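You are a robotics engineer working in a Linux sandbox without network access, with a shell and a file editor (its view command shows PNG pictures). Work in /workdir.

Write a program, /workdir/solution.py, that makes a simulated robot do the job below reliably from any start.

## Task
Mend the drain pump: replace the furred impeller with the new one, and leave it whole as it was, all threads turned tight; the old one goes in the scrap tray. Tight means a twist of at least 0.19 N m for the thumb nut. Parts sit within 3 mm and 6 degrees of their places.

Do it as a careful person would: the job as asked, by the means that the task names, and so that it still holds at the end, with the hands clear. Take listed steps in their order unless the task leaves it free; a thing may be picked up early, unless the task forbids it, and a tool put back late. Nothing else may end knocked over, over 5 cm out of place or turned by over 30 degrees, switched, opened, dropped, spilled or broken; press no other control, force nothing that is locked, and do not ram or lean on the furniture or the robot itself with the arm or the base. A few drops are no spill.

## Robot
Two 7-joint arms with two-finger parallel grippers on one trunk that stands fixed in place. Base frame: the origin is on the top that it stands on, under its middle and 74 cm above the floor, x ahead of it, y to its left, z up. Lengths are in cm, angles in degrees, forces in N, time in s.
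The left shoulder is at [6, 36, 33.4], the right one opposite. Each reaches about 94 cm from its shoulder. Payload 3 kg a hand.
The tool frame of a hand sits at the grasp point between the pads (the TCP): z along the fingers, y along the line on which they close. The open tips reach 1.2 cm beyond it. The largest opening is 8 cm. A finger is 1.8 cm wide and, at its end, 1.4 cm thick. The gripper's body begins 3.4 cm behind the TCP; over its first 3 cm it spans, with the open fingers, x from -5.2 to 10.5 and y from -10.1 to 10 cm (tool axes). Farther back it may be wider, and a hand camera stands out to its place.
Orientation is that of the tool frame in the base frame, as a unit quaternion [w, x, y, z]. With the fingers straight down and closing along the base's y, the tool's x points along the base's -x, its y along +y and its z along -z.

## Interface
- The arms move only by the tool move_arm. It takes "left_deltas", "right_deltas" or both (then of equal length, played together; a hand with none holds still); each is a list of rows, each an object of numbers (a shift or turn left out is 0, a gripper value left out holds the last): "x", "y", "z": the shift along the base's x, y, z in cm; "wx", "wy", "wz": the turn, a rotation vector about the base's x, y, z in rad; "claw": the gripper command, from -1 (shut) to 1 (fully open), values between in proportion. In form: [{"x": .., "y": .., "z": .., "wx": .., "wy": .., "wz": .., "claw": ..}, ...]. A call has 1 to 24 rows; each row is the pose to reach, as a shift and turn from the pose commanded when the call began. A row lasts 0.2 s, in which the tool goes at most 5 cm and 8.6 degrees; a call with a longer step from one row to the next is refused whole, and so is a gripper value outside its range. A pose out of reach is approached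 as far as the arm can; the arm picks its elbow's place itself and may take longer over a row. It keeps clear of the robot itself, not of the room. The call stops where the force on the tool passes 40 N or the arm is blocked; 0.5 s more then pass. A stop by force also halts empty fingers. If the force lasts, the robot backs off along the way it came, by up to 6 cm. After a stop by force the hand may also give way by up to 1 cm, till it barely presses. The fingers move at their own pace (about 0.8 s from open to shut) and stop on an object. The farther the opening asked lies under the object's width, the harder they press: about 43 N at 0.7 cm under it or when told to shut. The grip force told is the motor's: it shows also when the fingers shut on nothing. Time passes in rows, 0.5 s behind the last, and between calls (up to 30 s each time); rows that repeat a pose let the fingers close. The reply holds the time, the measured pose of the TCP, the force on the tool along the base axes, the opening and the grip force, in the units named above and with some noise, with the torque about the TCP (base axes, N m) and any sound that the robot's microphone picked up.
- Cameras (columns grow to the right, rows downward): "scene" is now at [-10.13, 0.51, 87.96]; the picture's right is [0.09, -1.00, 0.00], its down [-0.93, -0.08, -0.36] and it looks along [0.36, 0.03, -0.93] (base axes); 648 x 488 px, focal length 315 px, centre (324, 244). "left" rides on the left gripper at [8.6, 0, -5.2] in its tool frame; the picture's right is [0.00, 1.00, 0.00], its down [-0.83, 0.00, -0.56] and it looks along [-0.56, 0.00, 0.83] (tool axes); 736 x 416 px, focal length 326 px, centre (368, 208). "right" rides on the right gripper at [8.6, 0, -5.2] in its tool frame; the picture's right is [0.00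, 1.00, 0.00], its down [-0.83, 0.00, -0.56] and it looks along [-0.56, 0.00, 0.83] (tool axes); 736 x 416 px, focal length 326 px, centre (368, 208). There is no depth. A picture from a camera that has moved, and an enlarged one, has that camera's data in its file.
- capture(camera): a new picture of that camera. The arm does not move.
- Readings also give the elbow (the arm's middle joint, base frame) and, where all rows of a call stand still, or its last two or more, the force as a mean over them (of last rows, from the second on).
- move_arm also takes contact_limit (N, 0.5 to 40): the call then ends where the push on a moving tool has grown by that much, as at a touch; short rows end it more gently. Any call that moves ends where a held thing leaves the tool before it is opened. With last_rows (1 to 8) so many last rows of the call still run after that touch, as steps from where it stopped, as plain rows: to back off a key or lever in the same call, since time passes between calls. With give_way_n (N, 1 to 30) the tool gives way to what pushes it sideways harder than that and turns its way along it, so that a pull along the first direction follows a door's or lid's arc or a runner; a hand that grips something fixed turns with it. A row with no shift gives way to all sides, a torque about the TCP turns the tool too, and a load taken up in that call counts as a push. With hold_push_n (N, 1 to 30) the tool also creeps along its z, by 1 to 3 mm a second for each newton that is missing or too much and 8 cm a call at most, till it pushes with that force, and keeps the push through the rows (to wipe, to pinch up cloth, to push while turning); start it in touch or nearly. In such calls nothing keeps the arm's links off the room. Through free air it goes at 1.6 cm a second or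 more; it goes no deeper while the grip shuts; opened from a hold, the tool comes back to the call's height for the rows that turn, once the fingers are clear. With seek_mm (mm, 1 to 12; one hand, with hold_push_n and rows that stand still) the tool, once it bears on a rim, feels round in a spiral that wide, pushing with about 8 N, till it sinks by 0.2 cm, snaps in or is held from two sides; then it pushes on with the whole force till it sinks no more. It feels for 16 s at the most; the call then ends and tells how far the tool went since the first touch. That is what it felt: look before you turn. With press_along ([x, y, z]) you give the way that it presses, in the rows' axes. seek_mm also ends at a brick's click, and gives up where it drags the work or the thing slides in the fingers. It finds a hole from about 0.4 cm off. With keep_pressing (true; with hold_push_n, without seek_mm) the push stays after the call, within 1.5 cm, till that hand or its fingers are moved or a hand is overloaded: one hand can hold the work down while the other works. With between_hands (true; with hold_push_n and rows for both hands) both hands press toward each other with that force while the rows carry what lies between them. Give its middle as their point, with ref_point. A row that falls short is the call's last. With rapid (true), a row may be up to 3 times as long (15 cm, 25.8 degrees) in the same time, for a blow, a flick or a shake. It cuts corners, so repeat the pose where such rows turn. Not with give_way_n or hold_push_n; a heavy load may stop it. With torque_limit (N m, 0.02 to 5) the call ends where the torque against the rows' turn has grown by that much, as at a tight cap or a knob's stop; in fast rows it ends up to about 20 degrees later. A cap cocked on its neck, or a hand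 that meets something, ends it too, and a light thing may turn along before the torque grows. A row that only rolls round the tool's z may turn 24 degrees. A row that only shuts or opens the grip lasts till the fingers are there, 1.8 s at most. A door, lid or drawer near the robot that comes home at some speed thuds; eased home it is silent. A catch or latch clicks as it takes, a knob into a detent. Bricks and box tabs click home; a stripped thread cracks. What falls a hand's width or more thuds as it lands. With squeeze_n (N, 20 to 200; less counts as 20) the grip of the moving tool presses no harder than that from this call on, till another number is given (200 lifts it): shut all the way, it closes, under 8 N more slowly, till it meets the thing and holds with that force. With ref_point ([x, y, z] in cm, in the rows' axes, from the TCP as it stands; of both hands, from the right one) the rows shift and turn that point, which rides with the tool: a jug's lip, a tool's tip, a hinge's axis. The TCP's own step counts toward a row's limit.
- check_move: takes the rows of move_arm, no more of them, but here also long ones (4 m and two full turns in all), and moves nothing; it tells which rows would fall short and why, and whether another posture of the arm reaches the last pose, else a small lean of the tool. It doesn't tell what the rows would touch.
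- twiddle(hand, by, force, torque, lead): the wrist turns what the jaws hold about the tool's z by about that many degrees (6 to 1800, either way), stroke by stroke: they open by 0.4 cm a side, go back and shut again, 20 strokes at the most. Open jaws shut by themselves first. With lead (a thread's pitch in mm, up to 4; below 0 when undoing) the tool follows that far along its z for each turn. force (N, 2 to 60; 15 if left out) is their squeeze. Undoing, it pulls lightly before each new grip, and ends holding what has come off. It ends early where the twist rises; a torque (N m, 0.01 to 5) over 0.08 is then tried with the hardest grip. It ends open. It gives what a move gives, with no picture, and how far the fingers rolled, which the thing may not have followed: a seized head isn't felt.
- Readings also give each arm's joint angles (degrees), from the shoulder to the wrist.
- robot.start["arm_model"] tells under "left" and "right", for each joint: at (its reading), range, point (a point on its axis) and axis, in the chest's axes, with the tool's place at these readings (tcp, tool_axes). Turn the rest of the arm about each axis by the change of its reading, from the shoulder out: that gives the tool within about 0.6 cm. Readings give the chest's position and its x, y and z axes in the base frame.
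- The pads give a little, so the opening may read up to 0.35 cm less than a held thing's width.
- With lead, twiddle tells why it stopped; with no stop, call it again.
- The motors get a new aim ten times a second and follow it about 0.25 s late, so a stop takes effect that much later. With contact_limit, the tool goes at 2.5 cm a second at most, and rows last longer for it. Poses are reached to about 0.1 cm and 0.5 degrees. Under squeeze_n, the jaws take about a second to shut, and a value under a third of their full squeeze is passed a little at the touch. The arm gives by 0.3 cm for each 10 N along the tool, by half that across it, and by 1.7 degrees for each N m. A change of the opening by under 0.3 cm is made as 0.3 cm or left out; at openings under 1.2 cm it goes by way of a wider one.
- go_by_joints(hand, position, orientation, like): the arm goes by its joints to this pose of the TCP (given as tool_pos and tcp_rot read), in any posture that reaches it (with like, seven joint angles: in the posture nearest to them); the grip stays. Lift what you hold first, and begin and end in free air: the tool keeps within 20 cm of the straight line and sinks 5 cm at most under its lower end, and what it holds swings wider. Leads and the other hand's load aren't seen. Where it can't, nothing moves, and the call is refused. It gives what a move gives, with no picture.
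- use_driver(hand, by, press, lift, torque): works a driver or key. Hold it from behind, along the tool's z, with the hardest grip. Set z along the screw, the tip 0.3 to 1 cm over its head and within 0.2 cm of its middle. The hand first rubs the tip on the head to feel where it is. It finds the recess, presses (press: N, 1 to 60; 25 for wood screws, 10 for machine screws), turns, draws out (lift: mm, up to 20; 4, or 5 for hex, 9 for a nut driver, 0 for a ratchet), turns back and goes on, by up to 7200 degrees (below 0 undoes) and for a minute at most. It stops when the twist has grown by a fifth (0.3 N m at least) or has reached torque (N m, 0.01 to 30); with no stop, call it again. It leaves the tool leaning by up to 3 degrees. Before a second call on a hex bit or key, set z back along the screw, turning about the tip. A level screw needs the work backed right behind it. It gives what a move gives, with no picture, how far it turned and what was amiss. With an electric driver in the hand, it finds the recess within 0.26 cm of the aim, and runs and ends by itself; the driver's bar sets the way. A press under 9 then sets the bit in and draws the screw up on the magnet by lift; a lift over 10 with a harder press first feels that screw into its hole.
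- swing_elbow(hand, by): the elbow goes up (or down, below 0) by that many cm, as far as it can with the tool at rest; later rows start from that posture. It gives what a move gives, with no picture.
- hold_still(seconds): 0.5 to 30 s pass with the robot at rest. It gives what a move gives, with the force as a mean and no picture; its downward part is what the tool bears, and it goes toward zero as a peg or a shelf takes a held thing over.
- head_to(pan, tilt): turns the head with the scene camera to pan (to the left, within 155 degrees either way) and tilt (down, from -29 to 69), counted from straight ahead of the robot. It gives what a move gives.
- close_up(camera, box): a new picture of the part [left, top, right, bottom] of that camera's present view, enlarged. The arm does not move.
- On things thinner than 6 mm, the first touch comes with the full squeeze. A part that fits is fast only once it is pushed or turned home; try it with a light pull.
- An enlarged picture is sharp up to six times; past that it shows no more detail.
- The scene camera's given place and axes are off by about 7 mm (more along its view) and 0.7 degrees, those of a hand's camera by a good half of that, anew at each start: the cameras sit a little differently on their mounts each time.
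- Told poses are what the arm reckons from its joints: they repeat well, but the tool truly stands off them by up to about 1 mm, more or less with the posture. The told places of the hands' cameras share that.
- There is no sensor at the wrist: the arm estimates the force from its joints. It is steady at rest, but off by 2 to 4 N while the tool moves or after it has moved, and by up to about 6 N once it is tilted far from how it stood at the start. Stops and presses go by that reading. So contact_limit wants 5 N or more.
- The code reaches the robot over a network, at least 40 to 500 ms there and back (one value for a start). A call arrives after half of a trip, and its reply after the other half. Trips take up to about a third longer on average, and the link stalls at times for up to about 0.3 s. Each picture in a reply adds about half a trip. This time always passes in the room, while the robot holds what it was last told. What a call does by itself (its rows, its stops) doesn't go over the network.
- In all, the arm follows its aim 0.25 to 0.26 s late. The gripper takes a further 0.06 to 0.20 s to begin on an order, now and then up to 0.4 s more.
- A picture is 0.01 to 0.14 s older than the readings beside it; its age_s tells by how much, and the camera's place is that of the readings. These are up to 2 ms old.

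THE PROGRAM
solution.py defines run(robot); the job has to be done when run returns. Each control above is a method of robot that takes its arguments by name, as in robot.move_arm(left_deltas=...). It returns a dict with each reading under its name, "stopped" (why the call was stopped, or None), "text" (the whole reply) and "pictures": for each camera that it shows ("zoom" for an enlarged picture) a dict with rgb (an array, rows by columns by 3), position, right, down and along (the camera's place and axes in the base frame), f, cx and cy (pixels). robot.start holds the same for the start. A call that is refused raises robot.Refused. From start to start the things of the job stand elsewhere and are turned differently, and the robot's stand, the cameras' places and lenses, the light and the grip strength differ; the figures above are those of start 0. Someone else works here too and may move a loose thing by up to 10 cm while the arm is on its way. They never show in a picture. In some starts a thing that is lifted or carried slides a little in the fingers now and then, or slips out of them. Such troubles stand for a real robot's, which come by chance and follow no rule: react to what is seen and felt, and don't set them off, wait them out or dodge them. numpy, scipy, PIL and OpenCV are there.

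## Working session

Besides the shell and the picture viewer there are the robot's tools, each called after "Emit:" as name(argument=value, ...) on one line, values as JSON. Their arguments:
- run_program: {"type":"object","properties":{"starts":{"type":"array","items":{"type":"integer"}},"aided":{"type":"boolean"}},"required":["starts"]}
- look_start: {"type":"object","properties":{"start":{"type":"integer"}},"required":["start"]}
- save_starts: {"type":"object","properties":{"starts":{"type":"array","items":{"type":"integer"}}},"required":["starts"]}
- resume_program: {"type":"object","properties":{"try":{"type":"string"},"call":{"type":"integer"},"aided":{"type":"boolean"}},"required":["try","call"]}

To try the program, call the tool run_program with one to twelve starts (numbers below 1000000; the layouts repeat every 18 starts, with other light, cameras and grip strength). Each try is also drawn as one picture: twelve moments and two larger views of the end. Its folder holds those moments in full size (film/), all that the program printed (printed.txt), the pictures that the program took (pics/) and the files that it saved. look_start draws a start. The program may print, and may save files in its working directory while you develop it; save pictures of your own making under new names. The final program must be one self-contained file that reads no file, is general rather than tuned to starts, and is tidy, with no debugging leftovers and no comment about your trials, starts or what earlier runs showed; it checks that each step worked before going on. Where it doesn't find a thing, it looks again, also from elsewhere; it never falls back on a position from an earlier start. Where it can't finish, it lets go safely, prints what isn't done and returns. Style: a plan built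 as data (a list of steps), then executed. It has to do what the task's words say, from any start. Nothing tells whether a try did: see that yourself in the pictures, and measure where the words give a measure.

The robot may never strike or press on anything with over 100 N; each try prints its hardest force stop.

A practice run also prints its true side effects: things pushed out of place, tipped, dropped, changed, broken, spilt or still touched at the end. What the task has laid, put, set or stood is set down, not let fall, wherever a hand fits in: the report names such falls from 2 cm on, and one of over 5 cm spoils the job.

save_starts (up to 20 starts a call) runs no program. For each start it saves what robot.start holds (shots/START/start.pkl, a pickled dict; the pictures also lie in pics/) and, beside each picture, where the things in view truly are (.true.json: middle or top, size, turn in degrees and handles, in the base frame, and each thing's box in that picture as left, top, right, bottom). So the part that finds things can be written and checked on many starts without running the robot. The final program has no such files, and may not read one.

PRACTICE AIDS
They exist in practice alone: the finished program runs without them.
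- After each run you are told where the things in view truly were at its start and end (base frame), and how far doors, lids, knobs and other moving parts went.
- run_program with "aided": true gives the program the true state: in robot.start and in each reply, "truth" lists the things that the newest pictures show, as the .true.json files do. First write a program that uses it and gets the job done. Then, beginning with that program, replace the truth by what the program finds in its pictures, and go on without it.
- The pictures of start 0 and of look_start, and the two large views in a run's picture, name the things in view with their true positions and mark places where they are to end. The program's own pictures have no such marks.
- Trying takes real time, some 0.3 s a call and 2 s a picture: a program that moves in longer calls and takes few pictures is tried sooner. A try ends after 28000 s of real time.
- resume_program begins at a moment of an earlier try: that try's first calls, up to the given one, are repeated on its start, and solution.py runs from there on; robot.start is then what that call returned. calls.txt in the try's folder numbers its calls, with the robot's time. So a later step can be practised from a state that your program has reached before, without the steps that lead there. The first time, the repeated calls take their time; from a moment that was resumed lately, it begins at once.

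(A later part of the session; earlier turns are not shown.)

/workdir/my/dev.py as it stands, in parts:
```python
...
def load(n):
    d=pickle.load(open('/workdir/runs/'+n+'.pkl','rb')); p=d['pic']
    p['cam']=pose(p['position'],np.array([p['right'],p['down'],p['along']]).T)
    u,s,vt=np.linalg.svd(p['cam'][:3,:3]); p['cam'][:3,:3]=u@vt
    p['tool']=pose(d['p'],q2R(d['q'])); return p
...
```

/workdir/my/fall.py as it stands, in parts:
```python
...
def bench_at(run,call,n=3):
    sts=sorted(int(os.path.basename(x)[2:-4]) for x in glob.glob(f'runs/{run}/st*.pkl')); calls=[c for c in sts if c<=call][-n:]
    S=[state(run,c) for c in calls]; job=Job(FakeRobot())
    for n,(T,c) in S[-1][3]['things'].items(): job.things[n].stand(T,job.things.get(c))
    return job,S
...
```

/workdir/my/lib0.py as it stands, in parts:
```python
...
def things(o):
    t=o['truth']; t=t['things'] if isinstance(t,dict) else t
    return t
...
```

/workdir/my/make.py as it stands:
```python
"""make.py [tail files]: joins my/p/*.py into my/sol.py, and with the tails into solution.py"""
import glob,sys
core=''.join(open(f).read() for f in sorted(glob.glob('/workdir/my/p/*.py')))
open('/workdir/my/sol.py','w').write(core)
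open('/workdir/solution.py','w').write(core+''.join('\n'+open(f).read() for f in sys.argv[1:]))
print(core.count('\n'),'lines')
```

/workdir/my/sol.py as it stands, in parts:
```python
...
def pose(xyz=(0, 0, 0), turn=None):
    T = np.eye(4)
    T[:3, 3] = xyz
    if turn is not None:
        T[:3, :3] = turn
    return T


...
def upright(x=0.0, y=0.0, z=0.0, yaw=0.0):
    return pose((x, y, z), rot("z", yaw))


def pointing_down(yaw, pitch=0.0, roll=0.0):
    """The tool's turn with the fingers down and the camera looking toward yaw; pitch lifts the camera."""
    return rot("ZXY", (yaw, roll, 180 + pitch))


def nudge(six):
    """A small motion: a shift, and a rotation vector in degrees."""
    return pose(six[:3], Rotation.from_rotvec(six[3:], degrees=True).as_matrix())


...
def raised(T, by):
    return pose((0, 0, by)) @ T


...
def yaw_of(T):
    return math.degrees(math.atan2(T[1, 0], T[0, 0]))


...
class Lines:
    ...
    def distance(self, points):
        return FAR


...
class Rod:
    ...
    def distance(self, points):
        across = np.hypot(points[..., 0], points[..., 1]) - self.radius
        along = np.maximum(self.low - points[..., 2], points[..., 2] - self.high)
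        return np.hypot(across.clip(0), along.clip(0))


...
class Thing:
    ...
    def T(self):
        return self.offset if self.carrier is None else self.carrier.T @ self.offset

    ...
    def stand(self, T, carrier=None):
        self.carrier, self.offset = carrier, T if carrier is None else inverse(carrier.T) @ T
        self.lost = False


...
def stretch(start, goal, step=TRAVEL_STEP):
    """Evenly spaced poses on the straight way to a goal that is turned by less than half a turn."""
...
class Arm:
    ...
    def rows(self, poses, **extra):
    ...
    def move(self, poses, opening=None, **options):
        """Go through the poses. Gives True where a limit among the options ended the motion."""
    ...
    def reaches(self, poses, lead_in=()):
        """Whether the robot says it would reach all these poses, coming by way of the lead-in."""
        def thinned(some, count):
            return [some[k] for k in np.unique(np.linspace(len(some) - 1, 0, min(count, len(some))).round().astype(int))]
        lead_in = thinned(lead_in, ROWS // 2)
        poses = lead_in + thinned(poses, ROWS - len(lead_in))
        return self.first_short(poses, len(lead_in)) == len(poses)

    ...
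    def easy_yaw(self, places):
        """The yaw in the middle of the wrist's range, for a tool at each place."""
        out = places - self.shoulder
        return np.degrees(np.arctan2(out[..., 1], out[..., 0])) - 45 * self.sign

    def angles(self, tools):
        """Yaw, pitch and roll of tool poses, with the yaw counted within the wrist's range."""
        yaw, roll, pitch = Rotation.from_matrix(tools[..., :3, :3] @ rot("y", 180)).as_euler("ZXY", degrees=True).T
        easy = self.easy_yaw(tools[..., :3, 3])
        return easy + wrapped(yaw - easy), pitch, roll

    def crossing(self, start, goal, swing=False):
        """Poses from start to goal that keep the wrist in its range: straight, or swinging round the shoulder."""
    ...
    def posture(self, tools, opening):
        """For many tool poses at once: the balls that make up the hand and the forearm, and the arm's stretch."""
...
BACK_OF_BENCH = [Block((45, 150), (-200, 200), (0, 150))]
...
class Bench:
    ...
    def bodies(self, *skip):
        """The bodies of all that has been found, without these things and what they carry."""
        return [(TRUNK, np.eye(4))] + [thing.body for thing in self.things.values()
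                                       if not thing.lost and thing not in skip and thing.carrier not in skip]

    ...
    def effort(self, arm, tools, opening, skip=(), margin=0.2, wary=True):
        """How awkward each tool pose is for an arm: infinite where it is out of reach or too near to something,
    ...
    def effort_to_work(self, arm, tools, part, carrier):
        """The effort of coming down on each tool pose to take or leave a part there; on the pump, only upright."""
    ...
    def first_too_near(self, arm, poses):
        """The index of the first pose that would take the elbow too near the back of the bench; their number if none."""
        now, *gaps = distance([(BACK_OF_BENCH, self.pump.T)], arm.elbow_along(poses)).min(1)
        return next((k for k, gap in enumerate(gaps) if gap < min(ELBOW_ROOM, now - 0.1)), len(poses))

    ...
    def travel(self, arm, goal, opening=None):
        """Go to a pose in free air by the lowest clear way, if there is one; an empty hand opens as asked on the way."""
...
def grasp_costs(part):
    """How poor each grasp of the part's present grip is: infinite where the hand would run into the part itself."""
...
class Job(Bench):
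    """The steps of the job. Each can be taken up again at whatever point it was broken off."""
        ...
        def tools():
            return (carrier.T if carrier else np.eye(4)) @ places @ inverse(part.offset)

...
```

Emit:
run_program(starts=[2,5,6,8,10,12,13,14,16], aided=true)

```text
start 2: the program ran to its end; ended at 1433 s after 745 calls; force stops 0; side effects: none; picture: runs/030_start2/film.png
truly, at the start (base frame, cm): new impeller middle [23.9, -19.5, 1.3], turned 52.0 degrees; pump housing middle [37.0, -23.8, 9.9], turned -45.0 degrees; clamp plate middle [38.2, -22.6, 11.6], turned -45.0 degrees; thumb nut middle [34.9, -19.4, 11.8], turned -45.0 degrees; thumb nut middle [41.4, -25.9, 11.8], turned -45.0 degrees; drain pump leaflet middle [67.6, -7.8, 13.3], turned -35.0 degrees
truly, at the end (base frame, cm): pump housing middle [37.1, -23.8, 9.9], turned -44.0 degrees; clamp plate middle [38.3, -22.6, 11.6], turned -45.0 degrees; thumb nut middle [34.9, -19.4, 11.8], turned -146.0 degrees; thumb nut middle [41.4, -25.9, 11.8], turned -106.0 degrees; furred impeller middle [14.6, -9.1, 1.7], turned -101.0 degrees; scrap tray top [12.5, -7.4, 0.4], turned -42.0 degrees
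press on new impeller: the left arm was stopped: stopped in row 7 (left hand): the held thing left the tool; the commanded pose is now the measured one
press on new impeller: the new impeller doesn't sit in its place
press on new impeller: the left arm was stopped: stopped in row 5 (left hand): the held thing left the tool; the commanded pose is now the measured one
press on new impeller: the new impeller doesn't sit in its place
press on new impeller: the new impeller doesn't sit in its place
The pump is mended.

start 5: the program ran to its end; ended at 954 s after 567 calls; force stops 0; side effects: none; picture: runs/030_start5/film.png
truly, at the start (base frame, cm): new impeller middle [4.7, -9.8, 1.3], turned -49.0 degrees; pump housing middle [11.6, -1.7, 9.9], turned -135.0 degrees; clamp plate middle [12.7, -2.8, 11.6], turned -135.0 degrees; thumb nut middle [16.0, 0.4, 11.8], turned -135.0 degrees; thumb nut middle [9.5, -6.1, 11.8], turned -135.0 degrees; scrap tray top [31.9, 11.3, 0.4], turned 77.0 degrees; drain pump leaflet middle [39.5, -18.1, 13.3], turned -150.0 degrees; scrap tray middle [31.9, 11.3, 1.5], turned 77.0 degrees
truly, at the end (base frame, cm): new impeller middle [4.7, -9.8, 1.3], turned -49.0 degrees; pump housing middle [20.9, 22.6, 2.9], turned -151.0 degrees; clamp plate middle [27.6, 30.2, 0.9], turned -30.0 degrees; thumb nut middle [30.8, -2.8, 0.7], turned -147.0 degrees; thumb nut middle [15.6, 15.1, 0.7], turned -120.0 degrees; furred impeller middle [32.2, 11.0, 1.7], turned -164.0 degrees; scrap tray top [31.9, 11.3, 0.4], turned 77.0 degrees; drain pump leaflet middle [39.5, -18.1, 13.3], turned -150.0 degrees
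unscrew right nut: the left arm was stopped: out of reach
press on new impeller: the new impeller is out of the hands' reach
press on new impeller: the new impeller is out of the hands' reach
press on new impeller: the new impeller is out of the hands' reach
press on new impeller: the new impeller is out of the hands' reach
press on new impeller: the new impeller is out of the hands' reach
press on new impeller: the new impeller is out of the hands' reach
press on new impeller: the new impeller is out of the hands' reach
Not done: press on new impeller, seat pump housing, seat clamp plate, screw on left nut, screw on right nut, stand clear

start 6: the program ran to its end; ended at 974 s after 469 calls; force stops 0; side effects: none; picture: runs/030_start6/film.png
truly, at the start (base frame, cm): new impeller middle [19.6, 28.1, 1.3], turned -154.0 degrees; pump housing middle [19.4, -3.0, 9.9], turned -90.0 degrees; clamp plate middle [21.0, -3.0, 11.6], turned -90.0 degrees; thumb nut middle [21.0, 1.6, 11.8], turned -90.0 degrees; thumb nut middle [21.0, -7.6, 11.8], turned -90.0 degrees; scrap tray top [34.7, 18.6, 0.4], turned 46.0 degrees; drain pump leaflet middle [51.2, -16.0, 13.3], turned -79.0 degrees
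truly, at the end (base frame, cm): pump housing middle [19.4, -3.0, 9.9], turned -91.0 degrees; clamp plate middle [21.0, -3.1, 11.6], turned -91.0 degrees; thumb nut middle [21.0, 1.6, 11.8], turned -162.0 degrees; thumb nut middle [21.0, -7.6, 11.8], turned 175.0 degrees; furred impeller middle [35.1, 18.3, 1.7], turned 16.0 degrees; scrap tray top [34.7, 18.6, 0.4], turned 46.0 degrees
The pump is mended.

start 8: the program ran to its end; ended at 814 s after 468 calls; force stops 0; side effects: none; picture: runs/030_start8/film.png
truly, at the start (base frame, cm): new impeller middle [19.2, 16.9, 1.3], turned -76.0 degrees; pump housing middle [29.4, 7.0, 9.9], turned -90.0 degrees; clamp plate middle [31.0, 7.0, 11.6], turned -90.0 degrees; thumb nut middle [31.0, 11.6, 11.8], turned -90.0 degrees; thumb nut middle [31.0, 2.4, 11.8], turned -90.0 degrees; scrap tray top [49.6, 35.2, 0.4], turned -122.0 degrees; drain pump leaflet middle [54.0, -2.1, 13.3], turned -88.0 degrees; scrap tray middle [49.6, 35.2, 1.5], turned -122.0 degrees
truly, at the end (base frame, cm): new impeller middle [31.0, 7.0, 9.0], turned -90.0 degrees; pump housing middle [29.4, 7.0, 9.9], turned -90.0 degrees; clamp plate middle [31.1, 6.9, 11.6], turned -90.0 degrees; thumb nut middle [31.0, 11.6, 11.8], turned -148.0 degrees; thumb nut middle [31.0, 2.4, 11.8], turned -172.0 degrees; furred impeller middle [48.6, 35.8, 1.7], turned -121.0 degrees; scrap tray top [49.6, 35.2, 0.4], turned -122.0 degrees
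The pump is mended.

start 10: the program ran to its end; ended at 682 s after 397 calls; force stops 1, the hardest at 40 N; side effects: none; picture: runs/030_start10/film.png
truly, at the start (base frame, cm): new impeller middle [34.4, -5.1, 1.3], turned 150.0 degrees; pump housing middle [29.4, 7.0, 9.9], turned -90.0 degrees; clamp plate middle [31.0, 7.0, 11.6], turned -90.0 degrees; thumb nut middle [31.0, 11.6, 11.8], turned -90.0 degrees; thumb nut middle [31.0, 2.4, 11.8], turned -90.0 degrees; scrap tray top [14.8, 16.1, 0.4], turned 18.0 degrees; drain pump leaflet middle [57.5, 9.4, 13.3], turned -106.0 degrees; pump spares box middle [64.0, -43.0, 6.0], turned -99.0 degrees
truly, at the end (base frame, cm): new impeller middle [31.0, 7.0, 9.0], turned 149.0 degrees; pump housing middle [29.3, 7.0, 9.9], turned -90.0 degrees; clamp plate middle [31.0, 6.9, 11.6], turned -89.0 degrees; thumb nut middle [31.0, 11.6, 11.8], turned -161.0 degrees; thumb nut middle [31.0, 2.4, 11.8], turned -82.0 degrees; furred impeller middle [14.9, 15.7, 1.7], turned -71.0 degrees; scrap tray top [14.8, 16.1, 0.4], turned 18.0 degrees
screw on right nut: the right arm was stopped: stopped in row 12 (right hand): the force on the tool passed its limit at 40 N (the readings are from after the stop); the commanded pose is now the measured one
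The pump is mended.

start 12: the program ran to its end; ended at 672 s after 383 calls; force stops 0; side effects: none; picture: runs/030_start12/film.png
truly, at the start (base frame, cm): new impeller middle [34.0, 4.4, 1.3], turned -56.0 degrees; pump housing middle [24.4, 2.0, 9.9], turned -90.0 degrees; clamp plate middle [26.0, 2.0, 11.6], turned -90.0 degrees; thumb nut middle [26.0, 6.6, 11.8], turned -90.0 degrees; thumb nut middle [26.0, -2.6, 11.8], turned -90.0 degrees; scrap tray top [18.8, 16.7, 0.4], turned -120.0 degrees; drain pump leaflet middle [55.3, 8.4, 13.3], turned -87.0 degrees
truly, at the end (base frame, cm): new impeller middle [26.0, 2.0, 9.0], turned -150.0 degrees; pump housing middle [24.3, 2.1, 9.9], turned -91.0 degrees; clamp plate middle [26.0, 1.9, 11.6], turned -91.0 degrees; thumb nut middle [26.0, 6.6, 11.8], turned -115.0 degrees; thumb nut middle [26.0, -2.6, 11.8], turned -89.0 degrees; furred impeller middle [19.9, 16.2, 1.7], turned -29.0 degrees; scrap tray top [18.8, 16.7, 0.4], turned -120.0 degrees
The pump is mended.

start 13: the program ran to its end; ended at 1289 s after 677 calls; force stops 1, the hardest at 40 N; side effects: none; picture: runs/030_start13/film.png
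truly, at the start (base frame, cm): new impeller middle [34.2, 0.8, 1.3], turned 38.0 degrees; pump housing middle [24.4, 2.0, 9.9], turned -90.0 degrees; clamp plate middle [26.0, 2.0, 11.6], turned -90.0 degrees; thumb nut middle [26.0, 6.6, 11.8], turned -90.0 degrees; thumb nut middle [26.0, -2.6, 11.8], turned -90.0 degrees; scrap tray top [27.4, 19.7, 0.4], turned 53.0 degrees; drain pump leaflet middle [57.3, 7.9, 13.3], turned -97.0 degrees; pump spares box middle [59.0, -48.0, 6.0], turned -99.0 degrees
truly, at the end (base frame, cm): new impeller middle [26.0, 2.0, 9.0], turned -29.0 degrees; pump housing middle [24.4, 2.0, 9.9], turned -89.0 degrees; clamp plate middle [26.0, 1.9, 11.6], turned -89.0 degrees; thumb nut middle [26.0, 6.6, 11.8], turned -26.0 degrees; thumb nut middle [26.0, -2.6, 11.8], turned -160.0 degrees; furred impeller middle [27.9, 19.3, 1.7], turned -70.0 degrees; scrap tray top [27.4, 19.7, 0.4], turned 53.0 degrees
take off pump housing: the right arm was stopped: stopped in row 4 (right hand): the held thing left the tool; the commanded pose is now the measured one
seat pump housing: the pump housing has something in the fingers' way
seat pump housing: the pump housing has something in the fingers' way
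seat pump housing: the pump housing has something in the fingers' way
seat pump housing: the right arm was stopped: stopped in row 3 (right hand): the held thing left the tool; the commanded pose is now the measured one
The pump is mended.

start 14: the program ran to its end; ended at 1319 s after 814 calls; force stops 0; side effects: none; picture: runs/030_start14/film.png
truly, at the start (base frame, cm): new impeller middle [19.5, 26.2, 1.3], turned 94.0 degrees; pump housing middle [29.4, 7.0, 9.9], turned -90.0 degrees; clamp plate middle [31.0, 7.0, 11.6], turned -90.0 degrees; thumb nut middle [31.0, 11.6, 11.8], turned -90.0 degrees; thumb nut middle [31.0, 2.4, 11.8], turned -90.0 degrees; furred impeller middle [31.0, 7.0, 9.0], turned -90.0 degrees; scrap tray top [25.9, 40.2, 0.4], turned -99.0 degrees; drain pump leaflet middle [61.7, 13.6, 13.3], turned -81.0 degrees; scrap tray middle [25.9, 40.2, 1.5], turned -99.0 degrees
truly, at the end (base frame, cm): new impeller middle [31.0, 7.0, 9.0], turned -90.0 degrees; pump housing middle [29.4, 7.0, 9.9], turned -90.0 degrees; clamp plate middle [31.0, 6.9, 11.6], turned 90.0 degrees; thumb nut middle [31.0, 11.6, 11.8], turned -142.0 degrees; thumb nut middle [31.0, 2.4, 11.8], turned -180.0 degrees; furred impeller middle [26.2, 37.8, 1.7], turned -159.0 degrees; scrap tray top [25.9, 40.2, 0.4], turned -99.0 degrees
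take off clamp plate: the right arm was stopped: stopped in row 6 (right hand): the held thing left the tool; the commanded pose is now the measured one
take off clamp plate: the clamp plate has something in the fingers' way
The pump is mended.

start 16: the program ran to its end; ended at 867 s after 431 calls; force stops 0; side effects: none; picture: runs/030_start16/film.png
truly, at the start (base frame, cm): new impeller middle [28.7, 23.1, 1.3], turned -160.0 degrees; pump housing middle [29.4, 7.0, 9.9], turned -90.0 degrees; clamp plate middle [31.0, 7.0, 11.6], turned -90.0 degrees; thumb nut middle [31.0, 11.6, 11.8], turned -90.0 degrees; thumb nut middle [31.0, 2.4, 11.8], turned -90.0 degrees; furred impeller middle [31.0, 7.0, 9.0], turned -90.0 degrees; scrap tray top [15.9, 15.1, 0.4], turned 127.0 degrees; drain pump leaflet middle [58.2, -5.0, 13.3], turned -73.0 degrees
truly, at the end (base frame, cm): new impeller middle [31.0, 7.0, 9.0], turned -90.0 degrees; pump housing middle [29.3, 7.0, 9.9], turned -89.0 degrees; clamp plate middle [31.0, 6.9, 11.6], turned -90.0 degrees; thumb nut middle [31.0, 11.6, 11.8], turned -150.0 degrees; thumb nut middle [31.0, 2.4, 11.8], turned -155.0 degrees; furred impeller middle [16.0, 14.9, 1.7], turned -84.0 degrees; scrap tray top [15.9, 15.1, 0.4], turned 127.0 degrees
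press on new impeller: the new impeller catches on the way down
The pump is mended.
```

```bash
cd /workdir; n=$(grep -n '==== look_at new' runs/030_start5/log.txt | cut -d: -f1); sed -n "$n,$((n+45))p" runs/030_start5/log.txt | sed -E "s/'//g; s/  +/ /g; s/, /,/g" | cut -c1-190
```

```text
[289 513s] ==== look_at new impeller
[292 519s] mv r 15 [6.41,-11.93,23.16] F [0.9,0.1,-0.2] Tz 0.02 w 7.98 g 0.1 j [83,-45,15,-43] e 61 
[293 519s] pic
[293 519s] sweep new impeller (4.72 -10.00 0.00 y15.4 l0.0) 1.00 cpu0.4
[293 519s] best_fit [0.2,0.01,-0.0,0.0,-0.0,-5.14] 0.92 cpu0.0
[293 519s] best_fit [-0.02,0.09,-0.0,0.0,-0.0,6.18] 0.70 cpu0.2
[293 519s] best_fit [0.0,0.08,-0.0,0.0,-0.0,7.08] 0.89 cpu0.0
[293 519s] best_fit [0.03,0.09,-0.0,0.0,-0.0,-4.47] 0.92 cpu0.0
[293 519s] best_fit [0.04,0.07,-0.0,0.0,-0.0,-9.93] 0.83 cpu0.0
[293 519s] see_loose new impeller True (4.68 -9.92 -0.00 y41.0 l0.0) cpu0.8
[293 519s] ==== press_on new impeller
[295 524s] mv r 14 [30.01,-19.98,45.93] F [-0.3,-1.2,0.3] Tz 0.14 w 7.98 g 0.0 j [51,-41,-6,-43] e 62 
[297 526s] ck left hand would fall short: row 10,11,12,13,14,15 (row 10: the arm would meet the other arm; short by 9.4 cm and 27.0 degrees; another posture of the arm reaches the last pose)
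[298 526s] ck left hand would fall short: row 9,10,11,12,13,14,15 (row 9: the arm would meet the other arm; short by 3.0 cm and 3.0 degrees; another posture of the arm reaches the last pose)
[299 526s] ck left hand would fall short: row 9,10,11,12,13,14,15 (row 9: the arm would meet the other arm; short by 1.0 cm and 1.0 degrees; another posture of the arm reaches the last pose)
[300 526s] ck left hand would fall short: row 10,11,12,13,14,15 (row 10: the arm would meet the other arm; short by 9.6 cm and 35.0 degrees; another posture of the arm reaches the last pose)
[301 526s] ck left hand would fall short: row 10,11,12,13,14,15 (row 10: the arm would meet the other arm; short by 8.1 cm and 26.0 degrees; another posture of the arm reaches the last pose)
[301 526s] go_over new impeller False cpu0.5
[301 526s] go_over new impeller False cpu0.5
[301 526s] SHOVE new impeller (4.68 -9.92 -0.00 y41.0 l0.0)
[301 526s] !!!! TROUBLE the new impeller is out of the hands reach
[302 531s] mv l 1 [5.95,75.94,40.02] F [-1.0,0.88,-0.89] Tz 0.09 w 4.2 g 0.0 j [-67,-30,-20,-36] e 65 
[303 532s] mv l 1 {contact_limit: 15} [5.96,75.94,40.52] F [-1.2,0.1,0.5] Tz 0.02 w 4.2 g 0.1 j [-67,-31,-20,-36] e 64 
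[306 539s] mv l 24 [47.27,35.73,30.7] F [0.1,0.4,-0.2] Tz 0.07 w 8.01 g 0.0 j [-15,-22,15,-62] e 66 
[307 544s] mv l 22 [11.32,-6.11,21.85] F [-0.3,1.3,0.0] Tz 0.1 w 8.01 g 0.0 j [32,-17,52,-82] e 65 
[308 544s] pic
[310 546s] ck left hand would fall short: row 10,11,12,13 (row 10: the arm would meet the other arm; short by 0.4 cm and 10.0 degrees; another posture of the arm reaches the last pose)
[312 546s] ck left hand would fall short: row 24 (row 24: the arm would meet the robots body; short by 0.9 cm and 0.0 degrees; another posture of the arm reaches the last pose)
[313 546s] ck left hand would fall short: row 24 (row 24: the arm would meet the robots body; short by 0.9 cm and 0.0 degrees; another posture of the arm reaches the last pose)
[314 546s] ck left hand would fall short: row 24 (row 24: the arm would meet the robots body; short by 0.9 cm and 0.0 degrees; another posture of the arm reaches the last pose)
[315 546s] ck left hand would fall short: row 24 (row 24: the arm would meet the robots body; short by 0.9 cm and 0.0 degrees; another posture of the arm reaches the last pose)
[316 546s] ck left hand would fall short: row 24 (row 24: the arm would meet the robots body; short by 0.9 cm and 0.0 degrees; another posture of the arm reaches the last pose)
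[317 546s] ck left hand would fall short: row 24 (row 24: the arm would meet the robots body; short by 0.9 cm and 0.0 degrees; another posture of the arm reaches the last pose)
[318 546s] ck left hand would fall short: row 24 (row 24: the arm would meet the robots body; short by 0.9 cm and 0.0 degrees; another posture of the arm reaches the last pose)
[319 546s] ck left hand would fall short: row 24 (row 24: the arm would meet the robots body; short by 0.9 cm and 0.0 degrees; another posture of the arm reaches the last pose)
[320 546s] ck left hand would fall short: row 24 (row 24: the arm would meet the robots body; short by 0.9 cm and 0.0 degrees; another posture of the arm reaches the last pose)
[321 546s] ck left hand would fall short: row 24 (row 24: the arm would meet the robots body; short by 1.0 cm and 0.0 degrees; another posture of the arm reaches the last pose)
[322 546s] ck left hand would fall short: row 24 (row 24: the arm would meet the robots body; short by 1.0 cm and 0.0 degrees; another posture of the arm reaches the last pose)
[325 554s] mv l 16 [6.59,-11.86,23.11] F [-0.9,1.0,1.1] Tz -0.02 w 8.01 g 0.1 j [36,13,48,36] e 63 
[326 554s] pic
[330 562s] mv l 24 [8.32,-16.21,21.9] F [-0.4,-0.4,-0.8] Tz 0.06 w 8.01 g 0.1 j [15,14,74,-122] e 64 
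[331 564s] mv l 3 [8.56,-16.58,21.76] F [-1.3,0.3,-0.4] Tz 0.18 w 8.01 g 0.1 j [14,19,74,-135] e 63 
[332 564s] pic
[332 564s] best_fit [0.18,0.14,-0.24,1.62,0.5,2.53] 0.78 cpu0.1
[332 564s] best_fit [0.3,0.13,-0.31,13.22,-2.63,-3.58] 0.32 cpu0.1
[332 564s] best_fit [0.21,0.13,0.08,2.11,-7.93,-4.63] 0.27 cpu0.1
```

View /workdir/runs/030_start5/film.png

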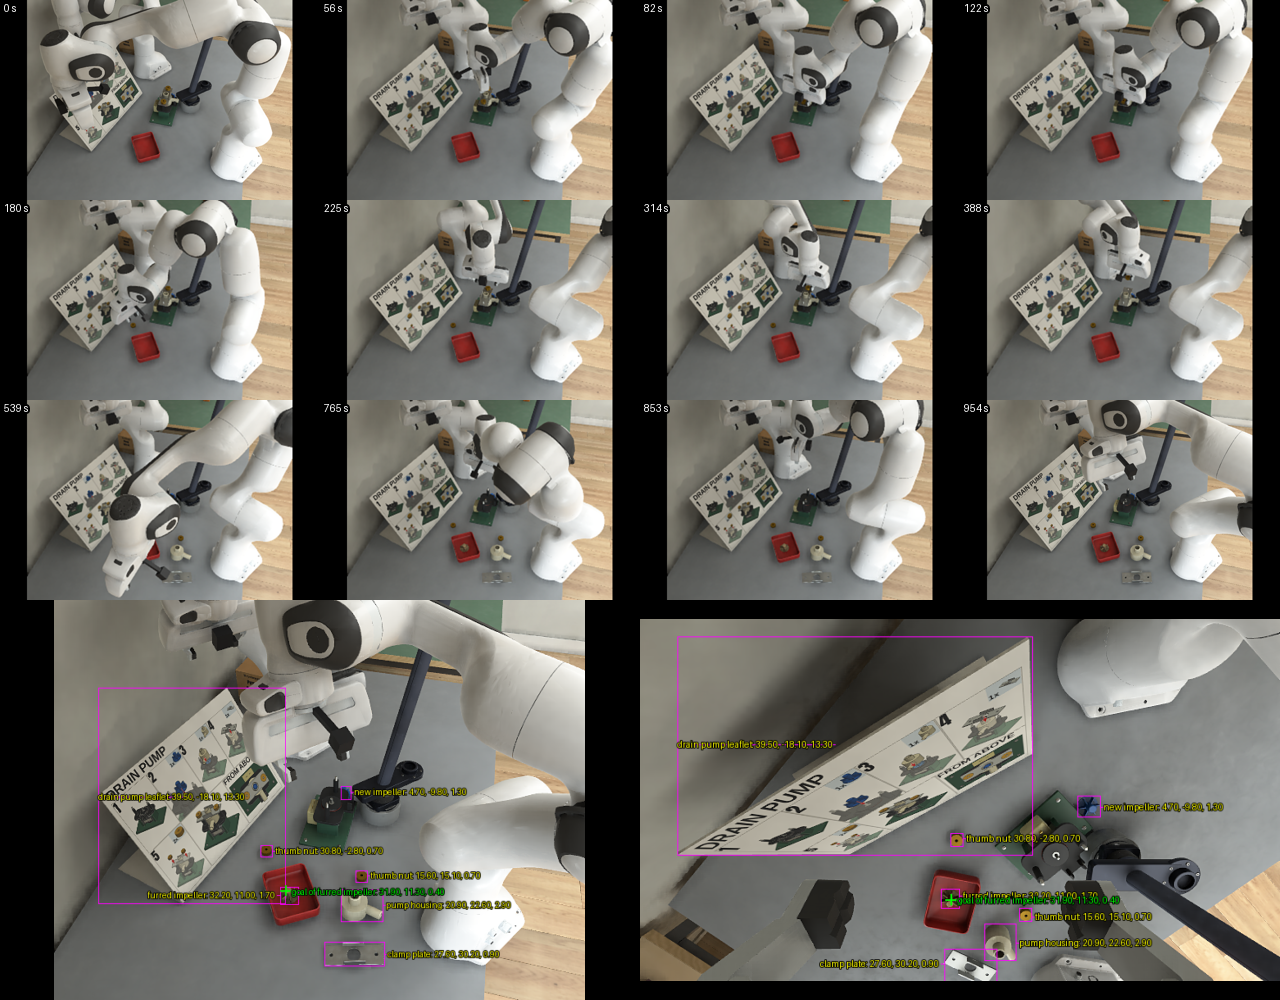

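```bash
cd /workdir && cat > /tmp/u.py <<'E'
import sys; sys.path.insert(0,'/workdir/my')
from fall import *
job,S=bench_at('030_start5',293,1); part=job.things['new impeller']; part.stand(upright(4.68,-9.92,0,41))
print(job.pump.T[:3,3],yaw_of(job.pump.T))
grip=part.grip; tools=part.T@grip.grasps; own=grasp_costs(part)
for arm in job.arms:
    print(arm.side)
    c=job.effort_to_work(arm,tools,part,None)+own
    balls,radii,span=arm.posture(tools,grip.opening)
    trunk,*things=job.bodies(part)
    o=(distance([trunk],balls)-radii); r=(distance(things,balls)-radii); b=(distance([(BACK_OF_BENCH,job.pump.T)],balls)-radii)
    ang=np.array(arm.angles(tools)).T; easy=arm.easy_yaw(tools[:,:3,3])
    for k in np.argsort(-np.minimum(o.min(1),r.min(1)))[:12]:
        print(ang[k].round(), 'swing',round(ang[k,0]-easy[k]),'span',span[k].round(),'own',o[k].min().round(1),o[k].argmin(),'room',r[k].min().round(1),r[k].argmin(),'wall',b[k].min().round(),'cost',c[k].round(),own[k].round())
print(len(radii))
E
python3 /tmp/u.py
```

```text
[12.75 -2.89 -0.01] -45.12924135381947
left
[-289.  -30.    0.] swing -152 span 49.0 own 0.5 70 room 1.4 10 wall 34.0 cost 32.0 7.0
[-109.   30.    0.] swing 28 span 49.0 own 0.5 70 room 1.3 55 wall 34.0 cost 28.0 6.0
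[-289.  -15.   -0.] swing -152 span 43.0 own 0.4 68 room 1.3 2 wall 35.0 cost 26.0 4.0
[-274.  -30.    0.] swing -137 span 49.0 own 0.3 65 room 1.1 10 wall 32.0 cost 33.0 7.0
[-94.  30.   0.] swing 43 span 49.0 own 0.3 65 room 1.1 6 wall 32.0 cost 30.0 6.0
[-274.  -15.    0.] swing -137 span 44.0 own 1.5 68 room 0.1 22 wall 36.0 cost inf 4.0
[-79.  30.   0.] swing 58 span 49.0 own 0.4 65 room -0.1 39 wall 30.0 cost inf 6.0
[-259.  -30.   -0.] swing -122 span 49.0 own 0.4 65 room -0.1 22 wall 30.0 cost inf 7.0
[-289.   -0.    0.] swing -152 span 38.0 own -0.2 67 room 0.2 22 wall 36.0 cost inf 0.0
[-304.   -0.    0.] swing -167 span 38.0 own -0.2 67 room 0.2 49 wall 35.0 cost inf 0.0
[-259.  -15.    0.] swing -122 span 44.0 own 2.5 68 room -0.6 21 wall 35.0 cost inf 4.0
[-244.  -30.    0.] swing -107 span 48.0 own 2.2 65 room -0.7 22 wall 28.0 cost inf 7.0
right
[ 56. -15.   0.] swing -82 span 18.0 own 0.6 30 room 1.5 2 wall 31.0 cost inf 4.0
[ 41. -30.   0.] swing -97 span 18.0 own 0.3 30 room 1.8 6 wall 32.0 cost inf 7.0
[71. -0.  0.] swing -67 span 20.0 own 1.2 29 room 0.2 22 wall 33.0 cost inf 0.0
[ 71. -15.  -0.] swing -67 span 18.0 own 0.1 67 room 1.3 2 wall 30.0 cost inf 4.0
[ 41. -45.   0.] swing -97 span 18.0 own 0.1 30 room 1.9 14 wall 33.0 cost inf inf
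[221.  45.  -0.] swing 83 span 18.0 own 0.1 31 room 1.9 2 wall 33.0 cost inf 9.0
[ 41. -15.   0.] swing -97 span 18.0 own 0.0 30 room 1.7 6 wall 33.0 cost inf 3.0
[56. -0.  0.] swing -82 span 20.0 own -0.0 30 room 0.2 49 wall 33.0 cost inf 0.0
[221.  30.   0.] swing 83 span 18.0 own 0.3 31 room -0.2 59 wall 32.0 cost inf 6.0
[236.  15.   0.] swing 98 span 18.0 own -0.3 57 room -0.2 55 wall 31.0 cost inf 3.0
[ 86. -15.   0.] swing -52 span 17.0 own -0.3 67 room 0.1 22 wall 30.0 cost inf 4.0
[101. -15.   0.] swing -37 span 17.0 own -0.3 67 room -0.6 21 wall 30.0 cost inf 4.0
71
```

```bash
cd /workdir && cat my/t_x.py | head -30; sed -n 292,297p runs/030_start5/calls.txt | cut -c1-200; grep -n "calibrate" runs/030_start5/log.txt | cut -c1-200; python3 - <<'E'
import pickle
s=pickle.load(open('/workdir/shots/5/start.pkl','rb'))
for k in ('left_tool_pos','right_tool_pos','right_joint angles'): print(k,s[k])
print(s['arm_model']['left']['range'])
E
```

```text
import pickle
def run(robot):
    rng=np.random.default_rng(int(abs(sum(robot.start['pictures']['scene']['position']))*1000)); arm=Arm(robot,'left'); rec=[]
    Arm(robot,'right')
    r=robot.capture(camera='left'); print([k for k in r if 'left' in k])
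    q=robot.start['left_joint angles']
    for k in range(14):
        for _ in range(50):
            d,az=rng.uniform(30,55),math.radians(rng.uniform(-55,25)); p=np.array([6+d*math.cos(az),36+d*math.sin(az),rng.uniform(24,34)])
            if p[0]>38: continue
            goal=pose(p,pointing_down(arm.easy_yaw(p)+rng.uniform(-140,140),rng.choice([0,0,15,30])))
            poses=arm.crossing(arm.aim,goal,True)
            if arm.can_follow(poses): break
        start=arm.aim
        for f in range(0,len(poses),24):
            some=poses[f:f+24]; r=robot.move_arm(**arm.rows(some)); arm.read(r); rec.append(('move',q,some,r['left_joint angles'],r['left_elbow'],r['text'][-150:])); q=r['left_joint angles']; arm.aim=some[-1]
        if k%3==2:
            t=r['time']; e=r['left_elbow']; r=robot.swing_elbow(hand='left',by=20); rec.append(('swing',q,[arm.aim],r['left_joint angles'],r['left_elbow'],''))
            print('swing',np.round(q[:3]),e,'->',np.round(r['left_joint angles'][:3]),r['left_elbow'],round(r['time']-t,1),np.round(np.array(r['left_tool_pos'])-arm.aim[:3,3],2),[l for l in r['text'].split('\n') if not l.startswith(('left_','right_','time','chest','head'))])
            q=r['left_joint angles']
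    pickle.dump((robot.start['arm_model'],rec),open('ik.pkl','wb'))
292 519.1 s move_arm
293 519.4 s capture
294 520.9 s check_move
295 524.5 s move_arm
296 526.5 s swing_elbow
297 526.8 s check_move
31:[28 60s] calibrate left (12.75 -2.75 -0.08 y-45.0 l0.0) [ 0.29   0.029 -0.138] [ 0.349 -0.052  0.06 ] cpu4.2
145:[127 230s] calibrate right (12.71 -2.86 -0.01 y-44.9 l0.0) [ 0.175  0.135 -0.536] [ 0.104 -0.37  -0.092] cpu1.0
left_tool_pos [54.4, 13.14, 37.94]
right_tool_pos [43.31, -21.9, 34.72]
right_joint angles [34.9, -27.6, -13.0, 143.5, -6.7, 63.7, 26.4]
[[-164.0, 164.0], [-99.0, 99.0], [-164.0, 164.0], [6.0, 174.0], [-164.0, 164.0], [-33.0, 179.0], [-209.0, 119.0]]
```

```bash
cd /workdir && cat > my/mkresume.py <<'E'
"""mkresume.py rundir call : writes my/t_res.py, which rebuilds the Job at the last picture up to that call"""
import sys,pickle,glob,os,re,base64
import numpy as np
run,call=sys.argv[1],int(sys.argv[2])
sts=[c for c in sorted(int(os.path.basename(x)[2:-4]) for x in glob.glob(f'runs/{run}/st*.pkl')) if c<=call]
st=pickle.load(open(f'runs/{run}/st{sts[-1]:03d}.pkl','rb'))
s0=pickle.load(open('shots/0/start.pkl','rb'))
fixes={}
for l in open(f'runs/{run}/log.txt'):
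    m=re.match(r'\[(\d+) .*\] calibrate (\w+) \(.*\) \[(.*)\] \[(.*)\]',l)
    if m and int(m[1])<=call: fixes[m[2]]=[float(x) for x in (m[3]+' '+m[4]).split()]
n=int(run.split('start')[1]); p=f'shots/{n}/start.pkl'
if os.path.exists(p): s0=pickle.load(open(p,'rb'))
things={n:(T.round(4).tolist(),c) for n,(T,c) in st['things'].items()}
open('my/t_res.py','w').write(f'''
def _resumed(robot):
    r=robot.hold_still(seconds=0.5); robot.start.update(r)
    robot.start.setdefault('arm_model',{ {k:{a:np.array(b).tolist() for a,b in v.items()} for k,v in s0['arm_model'].items() if k in ('left','right')} })
    job=Job(robot); by={{**job.things,**{{a.side:a for a in job.arms}}}}
    for n,(T,c) in {things}.items(): job.things[n].stand(np.array(T),by.get(c))
    for a in job.arms:
        if a.side in {fixes}: a.fix,a.calibrated=nudge({fixes}[a.side]),True
    return job
''')
E
python3 my/mkresume.py 030_start5 296 && cat > my/t_x.py <<'E'
def run(robot):
    job=_resumed(robot); L,R=job.arms; part=job.things['new impeller']; part.stand(upright(4.68,-9.92,0,41))
    tools=part.T@part.grip.grasps
    def probe(arm,n):
        balls,radii,span=arm.posture(tools,3.0); trunk,*things=job.bodies(part)
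        o=np.minimum((distance([trunk],balls[:,:-4])-radii[:-4]).min(1),(distance(things,balls)-radii).min(1))+np.where(np.isfinite(grasp_costs(part)),0,-9)
        for k in [k for k in np.argsort(-o) if o[k]>0 and abs(arm.angles(tools[k])[0]-arm.easy_yaw(tools[k,:3,3]))<160][:n]:
            over=raised(tools[k],6); high=25; first,last=(raised(T,max(0,high-T[2,3])) for T in (arm.aim,over))
            c=arm.crossing(first,last,swing=True); c=[c[i] for i in np.linspace(0,len(c)-1,min(10,len(c))).astype(int)]
            poses=c+stretch(last,over,5)+stretch(over,tools[k],2)
            t=robot.check_move(**arm.rows(poses))['text']
            print(arm.side,np.round(arm.angles(tools[k])),round(o[k],1),round(span[k]),len(c),len(poses),t[t.find('short'):][:170])
    probe(L,8); probe(R,8)
    for xyz in ((28,-36,46),(22,-30,62)):
        G=pose(xyz,pointing_down(R.easy_yaw(np.array(xyz)))); p=R.crossing(R.aim,G,True)
        print(xyz,R.reaches(p),job.first_too_near(R,p),len(p),(distance([(BACK_OF_BENCH,job.pump.T)],R.posture(G[None],8)[0])-R.posture(G[None],8)[1]).min())
        if xyz[2]>50: R.move(p); print(R.joints); probe(L,8)
E
python3 my/make.py my/t_res.py my/t_x.py
```

```text
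1644 lines
```

Emit:
resume_program(try="030_start5", call=296)

```text
start 5: the program crashed; ended at 535 s after 20 calls; force stops 1, the hardest at 40 N; side effects: none; picture: runs/031_start5/film.png
truly, at the start (base frame, cm): new impeller middle [4.7, -9.8, 1.3], turned -49.0 degrees; pump housing middle [11.6, -1.7, 9.9], turned -135.0 degrees; clamp plate middle [12.7, -2.8, 11.6], turned -135.0 degrees; thumb nut middle [16.0, 0.4, 11.8], turned -135.0 degrees; thumb nut middle [9.5, -6.1, 11.8], turned -135.0 degrees; scrap tray top [31.9, 11.3, 0.4], turned 77.0 degrees; drain pump leaflet middle [39.5, -18.1, 13.3], turned -150.0 degrees; scrap tray middle [31.9, 11.3, 1.5], turned 77.0 degrees
truly, at the end (base frame, cm): new impeller middle [4.7, -9.8, 1.3], turned -49.0 degrees; pump housing middle [20.9, 22.6, 2.9], turned -151.0 degrees; clamp plate middle [27.6, 30.2, 0.9], turned -30.0 degrees; thumb nut middle [30.8, -2.8, 0.7], turned -147.0 degrees; thumb nut middle [15.6, 15.1, 0.7], turned -120.0 degrees; furred impeller middle [32.2, 11.0, 1.7], turned -164.0 degrees; scrap tray top [31.9, 11.3, 0.4], turned 77.0 degrees
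.2 cm and 0.0 degrees; another posture of the arm reaches the last pose)
right [236.  45.   0.] 1.6 17 10 17 short: row 9, 10, 11, 12, 13, 14, 15, 16, 17 (row 9: joint 1, 4 at its end (1 is at the shoulder); short by 3.4 cm and 15.0 degrees; another posture of the arm reaches th
right [ 56. -30.   0.] 1.4 17 10 17 short: row 9, 10, 11, 12, 13, 14, 15, 16, 17 (row 9: joint 2, 4 at its end (1 is at the shoulder); short by 2.8 cm and 5.0 degrees; another posture of the arm reaches the
right [ 71. -30.   0.] 1.4 18 10 17 short: row 8, 9, 10, 11, 12, 13, 14, 15, 16, 17 (row 8: joint 2, 4 at its end (1 is at the shoulder); short by 0.3 cm and 0.0 degrees; another posture of the arm reaches 
right [251.  30.   0.] 1.3 18 10 17 short: row 9, 10, 11, 12, 13, 14, 15, 16, 17 (row 9: joint 2, 4 at its end (1 is at the shoulder); short by 1.8 cm and 8.0 degrees; another posture of the arm reaches the
right [ 71. -15.  -0.] 1.3 18 10 18 short: row 10, 11, 12, 13, 14, 15, 16, 17, 18 (row 10: joint 2, 4 at its end (1 is at the shoulder); short by 2.7 cm and 3.0 degrees; another posture of the arm reaches t
right [ 56. -15.   0.] 0.6 18 10 17 short: row 10, 11, 12, 13, 14, 15, 16, 17 (row 10: joint 2, 4 at its end (1 is at the shoulder); short by 1.8 cm and 3.0 degrees; another posture of the arm reaches the l
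right [ 86. -30.   0.] 0.3 18 10 17 short: row 9, 10, 11, 12, 13, 14, 15, 16, 17 (row 9: joint 2, 4 at its end (1 is at the shoulder); short by 2.7 cm and 4.0 degrees; another posture of the arm reaches the
right [266.  30.   0.] 0.3 18 10 17 short: row 8, 9, 10, 11, 12, 13, 14, 15, 16, 17 (row 8: joint 2, 4 at its end (1 is at the shoulder); short by 1.1 cm and 5.0 degrees; another posture of the arm reaches 
(28, -36, 46) True 7 7 0.27495169241571915
(22, -30, 62) True 7 7 9.275181726098776
Traceback (most recent call last):
  File "solution.py", line 1672, in run
    if xyz[2]>50: R.move(p); print(R.joints); probe(L,8)
                  ~~~~~~^^^
  File "solution.py", line 725, in move
    raise Trouble(f"the {self.side} arm was stopped: {stop}")
<run_path>.Trouble: the right arm was stopped: stopped in row 7 (right hand): the force on the tool passed its limit at 40 N (the readings are from after the stop); the commanded pose is now the measured one
```

```bash
cd /workdir && head -8 runs/031_start5/printed.txt | cut -c1-230; ls runs/031_start5/film | tail -3
```

```text
left [-124.   45.    0.] 1.6 53 10 17 short: row 8, 9, 10, 11, 12, 13, 14, 15, 16, 17 (row 8: the arm would meet the other arm; short by 0.7 cm and 1.0 degrees; another posture of the arm reaches the last pos
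left [-289.  -30.    0.] 1.4 49 10 17 short: row 9, 10, 11, 12, 13, 14, 15, 16, 17 (row 9: the arm would meet the other arm; short by 7.9 cm and 28.0 degrees; another posture of the arm reaches the last pose)
left [-109.   30.    0.] 1.3 49 10 17 short: row 9, 10, 11, 12, 13, 14, 15, 16, 17 (row 9: the arm would meet the other arm; short by 12.6 cm and 14.0 degrees; another posture of the arm reaches the last pose
left [-289.  -15.   -0.] 1.3 43 10 18 short: row 9, 10, 11, 12, 13, 14, 15, 16, 17, 18 (row 9: the arm would meet the other arm; short by 5.7 cm and 15.0 degrees; another posture of the arm reaches the last p
left [-274.  -30.    0.] 0.3 49 10 17 short: row 9, 10, 11, 12, 13, 14, 15, 16, 17 (row 9: the arm would meet the other arm; short by 6.4 cm and 18.0 degrees; another posture of the arm reaches the last pose)
left [-94.  30.   0.] 0.3 49 10 17 short: row 9, 10, 11, 12, 13, 14, 15, 16, 17 (row 9: the arm would meet the other arm; short by 10.8 cm and 11.0 degrees; another posture of the arm reaches the last pose
left [-124.   30.    0.] 0.2 48 10 17 short: row 9, 10, 11, 12, 13, 14, 15, 16, 17 (row 9: the arm would meet the other arm; short by 14.1 cm and 17.0 degrees; another posture of the arm reaches the last pose
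left [-289.   -0.    0.] 0.2 38 10 17 short: row 11, 12, 13, 14, 15, 16, 17 (row 11: the arm would meet the robot's body; short by 1.2 cm and 0.0 degrees; another posture of the arm reaches the last pose)
09_349s.png
10_434s.png
11_535s.png
```

View /workdir/runs/031_start5/film.png

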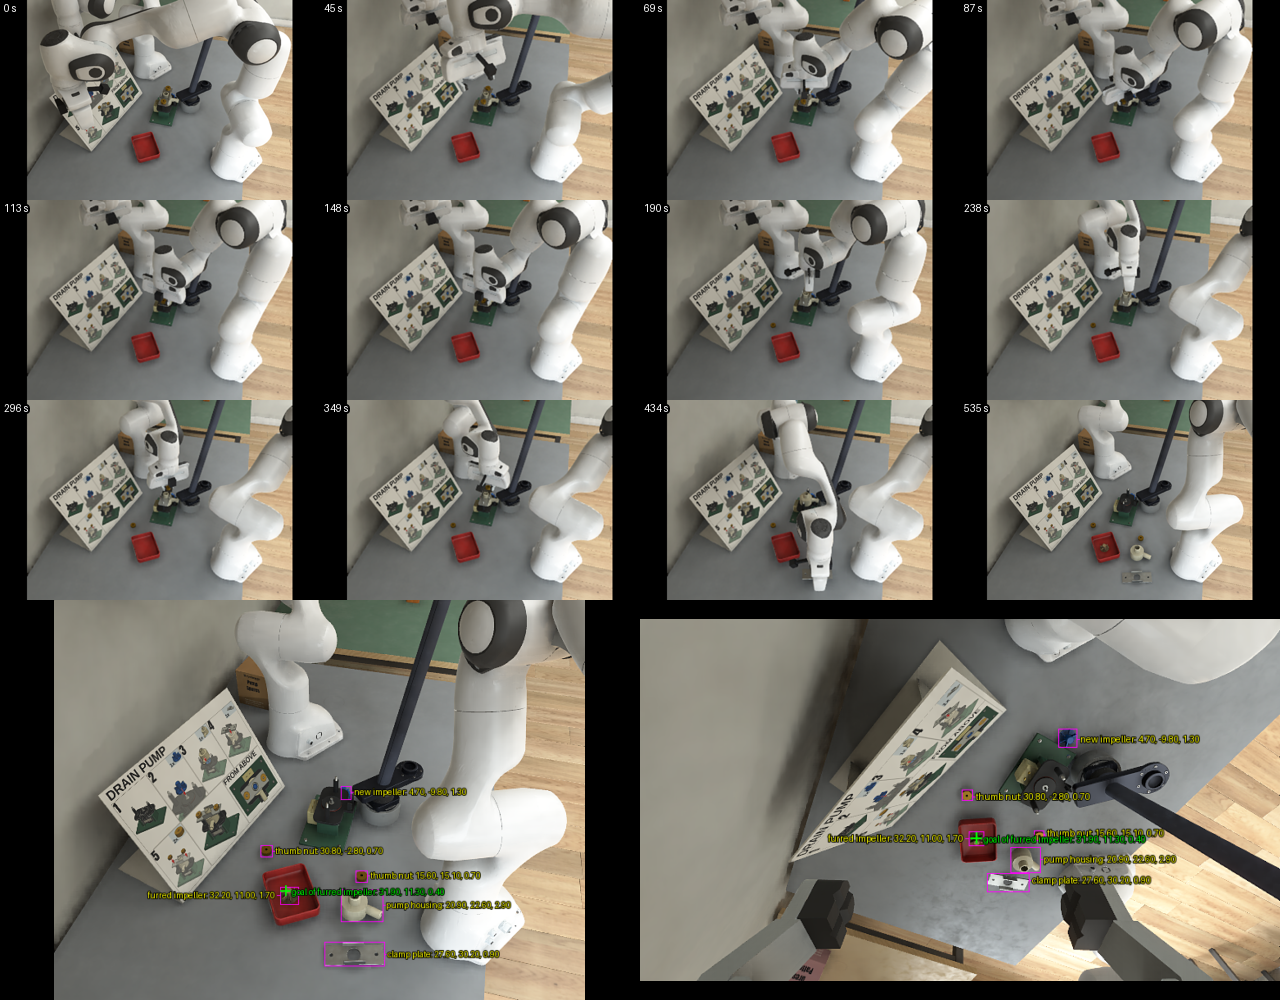

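```bash
cd /workdir && cat > my/t_x.py <<'E'
def run(robot):
    job=_resumed(robot); L,R=job.arms; part=job.things['new impeller']; part.stand(upright(4.68,-9.92,0,41))
    tools=part.T@part.grip.grasps
    def probe(arm,n):
        balls,radii,span=arm.posture(tools,3.0); trunk,*things=job.bodies(part)
        o=np.minimum((distance([trunk],balls[:,:-4])-radii[:-4]).min(1),(distance(things,balls)-radii).min(1))+np.where(np.isfinite(grasp_costs(part)),0,-9)
        for k in [k for k in np.argsort(-o) if o[k]>0 and abs(arm.angles(tools[k])[0]-arm.easy_yaw(tools[k,:3,3]))<160][:n]:
            over=raised(tools[k],6); high=18; first,last=(raised(T,max(0,high-T[2,3])) for T in (arm.aim,over))
            c=arm.crossing(first,last,swing=True); c=[c[i] for i in np.linspace(0,len(c)-1,min(10,len(c))).astype(int)]
            poses=c+stretch(last,over,5)+stretch(over,tools[k],2)
            t=robot.check_move(**arm.rows(poses))['text']
            print(arm.side[0],np.round(arm.angles(tools[k])),round(o[k],1),len(poses),t[t.find('(row'):][:70] if 'short' in t else 'OK')
    p=np.array((25,5,24.)); print(job.travel(L,pose(p,pointing_down(L.easy_yaw(p))),3))
    probe(L,7)
    for r,a in ((18,-45),(20,-20),(22,0),(25,15)):
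        p=R.shoulder+(r*math.cos(math.radians(a)),r*math.sin(math.radians(a)),0); p[2]=46
        ts=np.array([pose(p,pointing_down(R.easy_yaw(p)+y)) for y in range(-135,136,15)]); c=job.effort(R,ts,8,margin=1.2)
        b,rad,_=R.posture(ts,8); w=(distance([(BACK_OF_BENCH,job.pump.T)],b)-rad).min(1)
        print(r,a,c.min().round(1),w.max().round(1),w.argmax()*15-135)
        if r==20: G=ts[w.argmax()]
    print(job.travel(R,G),R.joints); probe(L,7)
E
python3 my/make.py my/t_res.py my/t_x.py
```

```text
1644 lines
```

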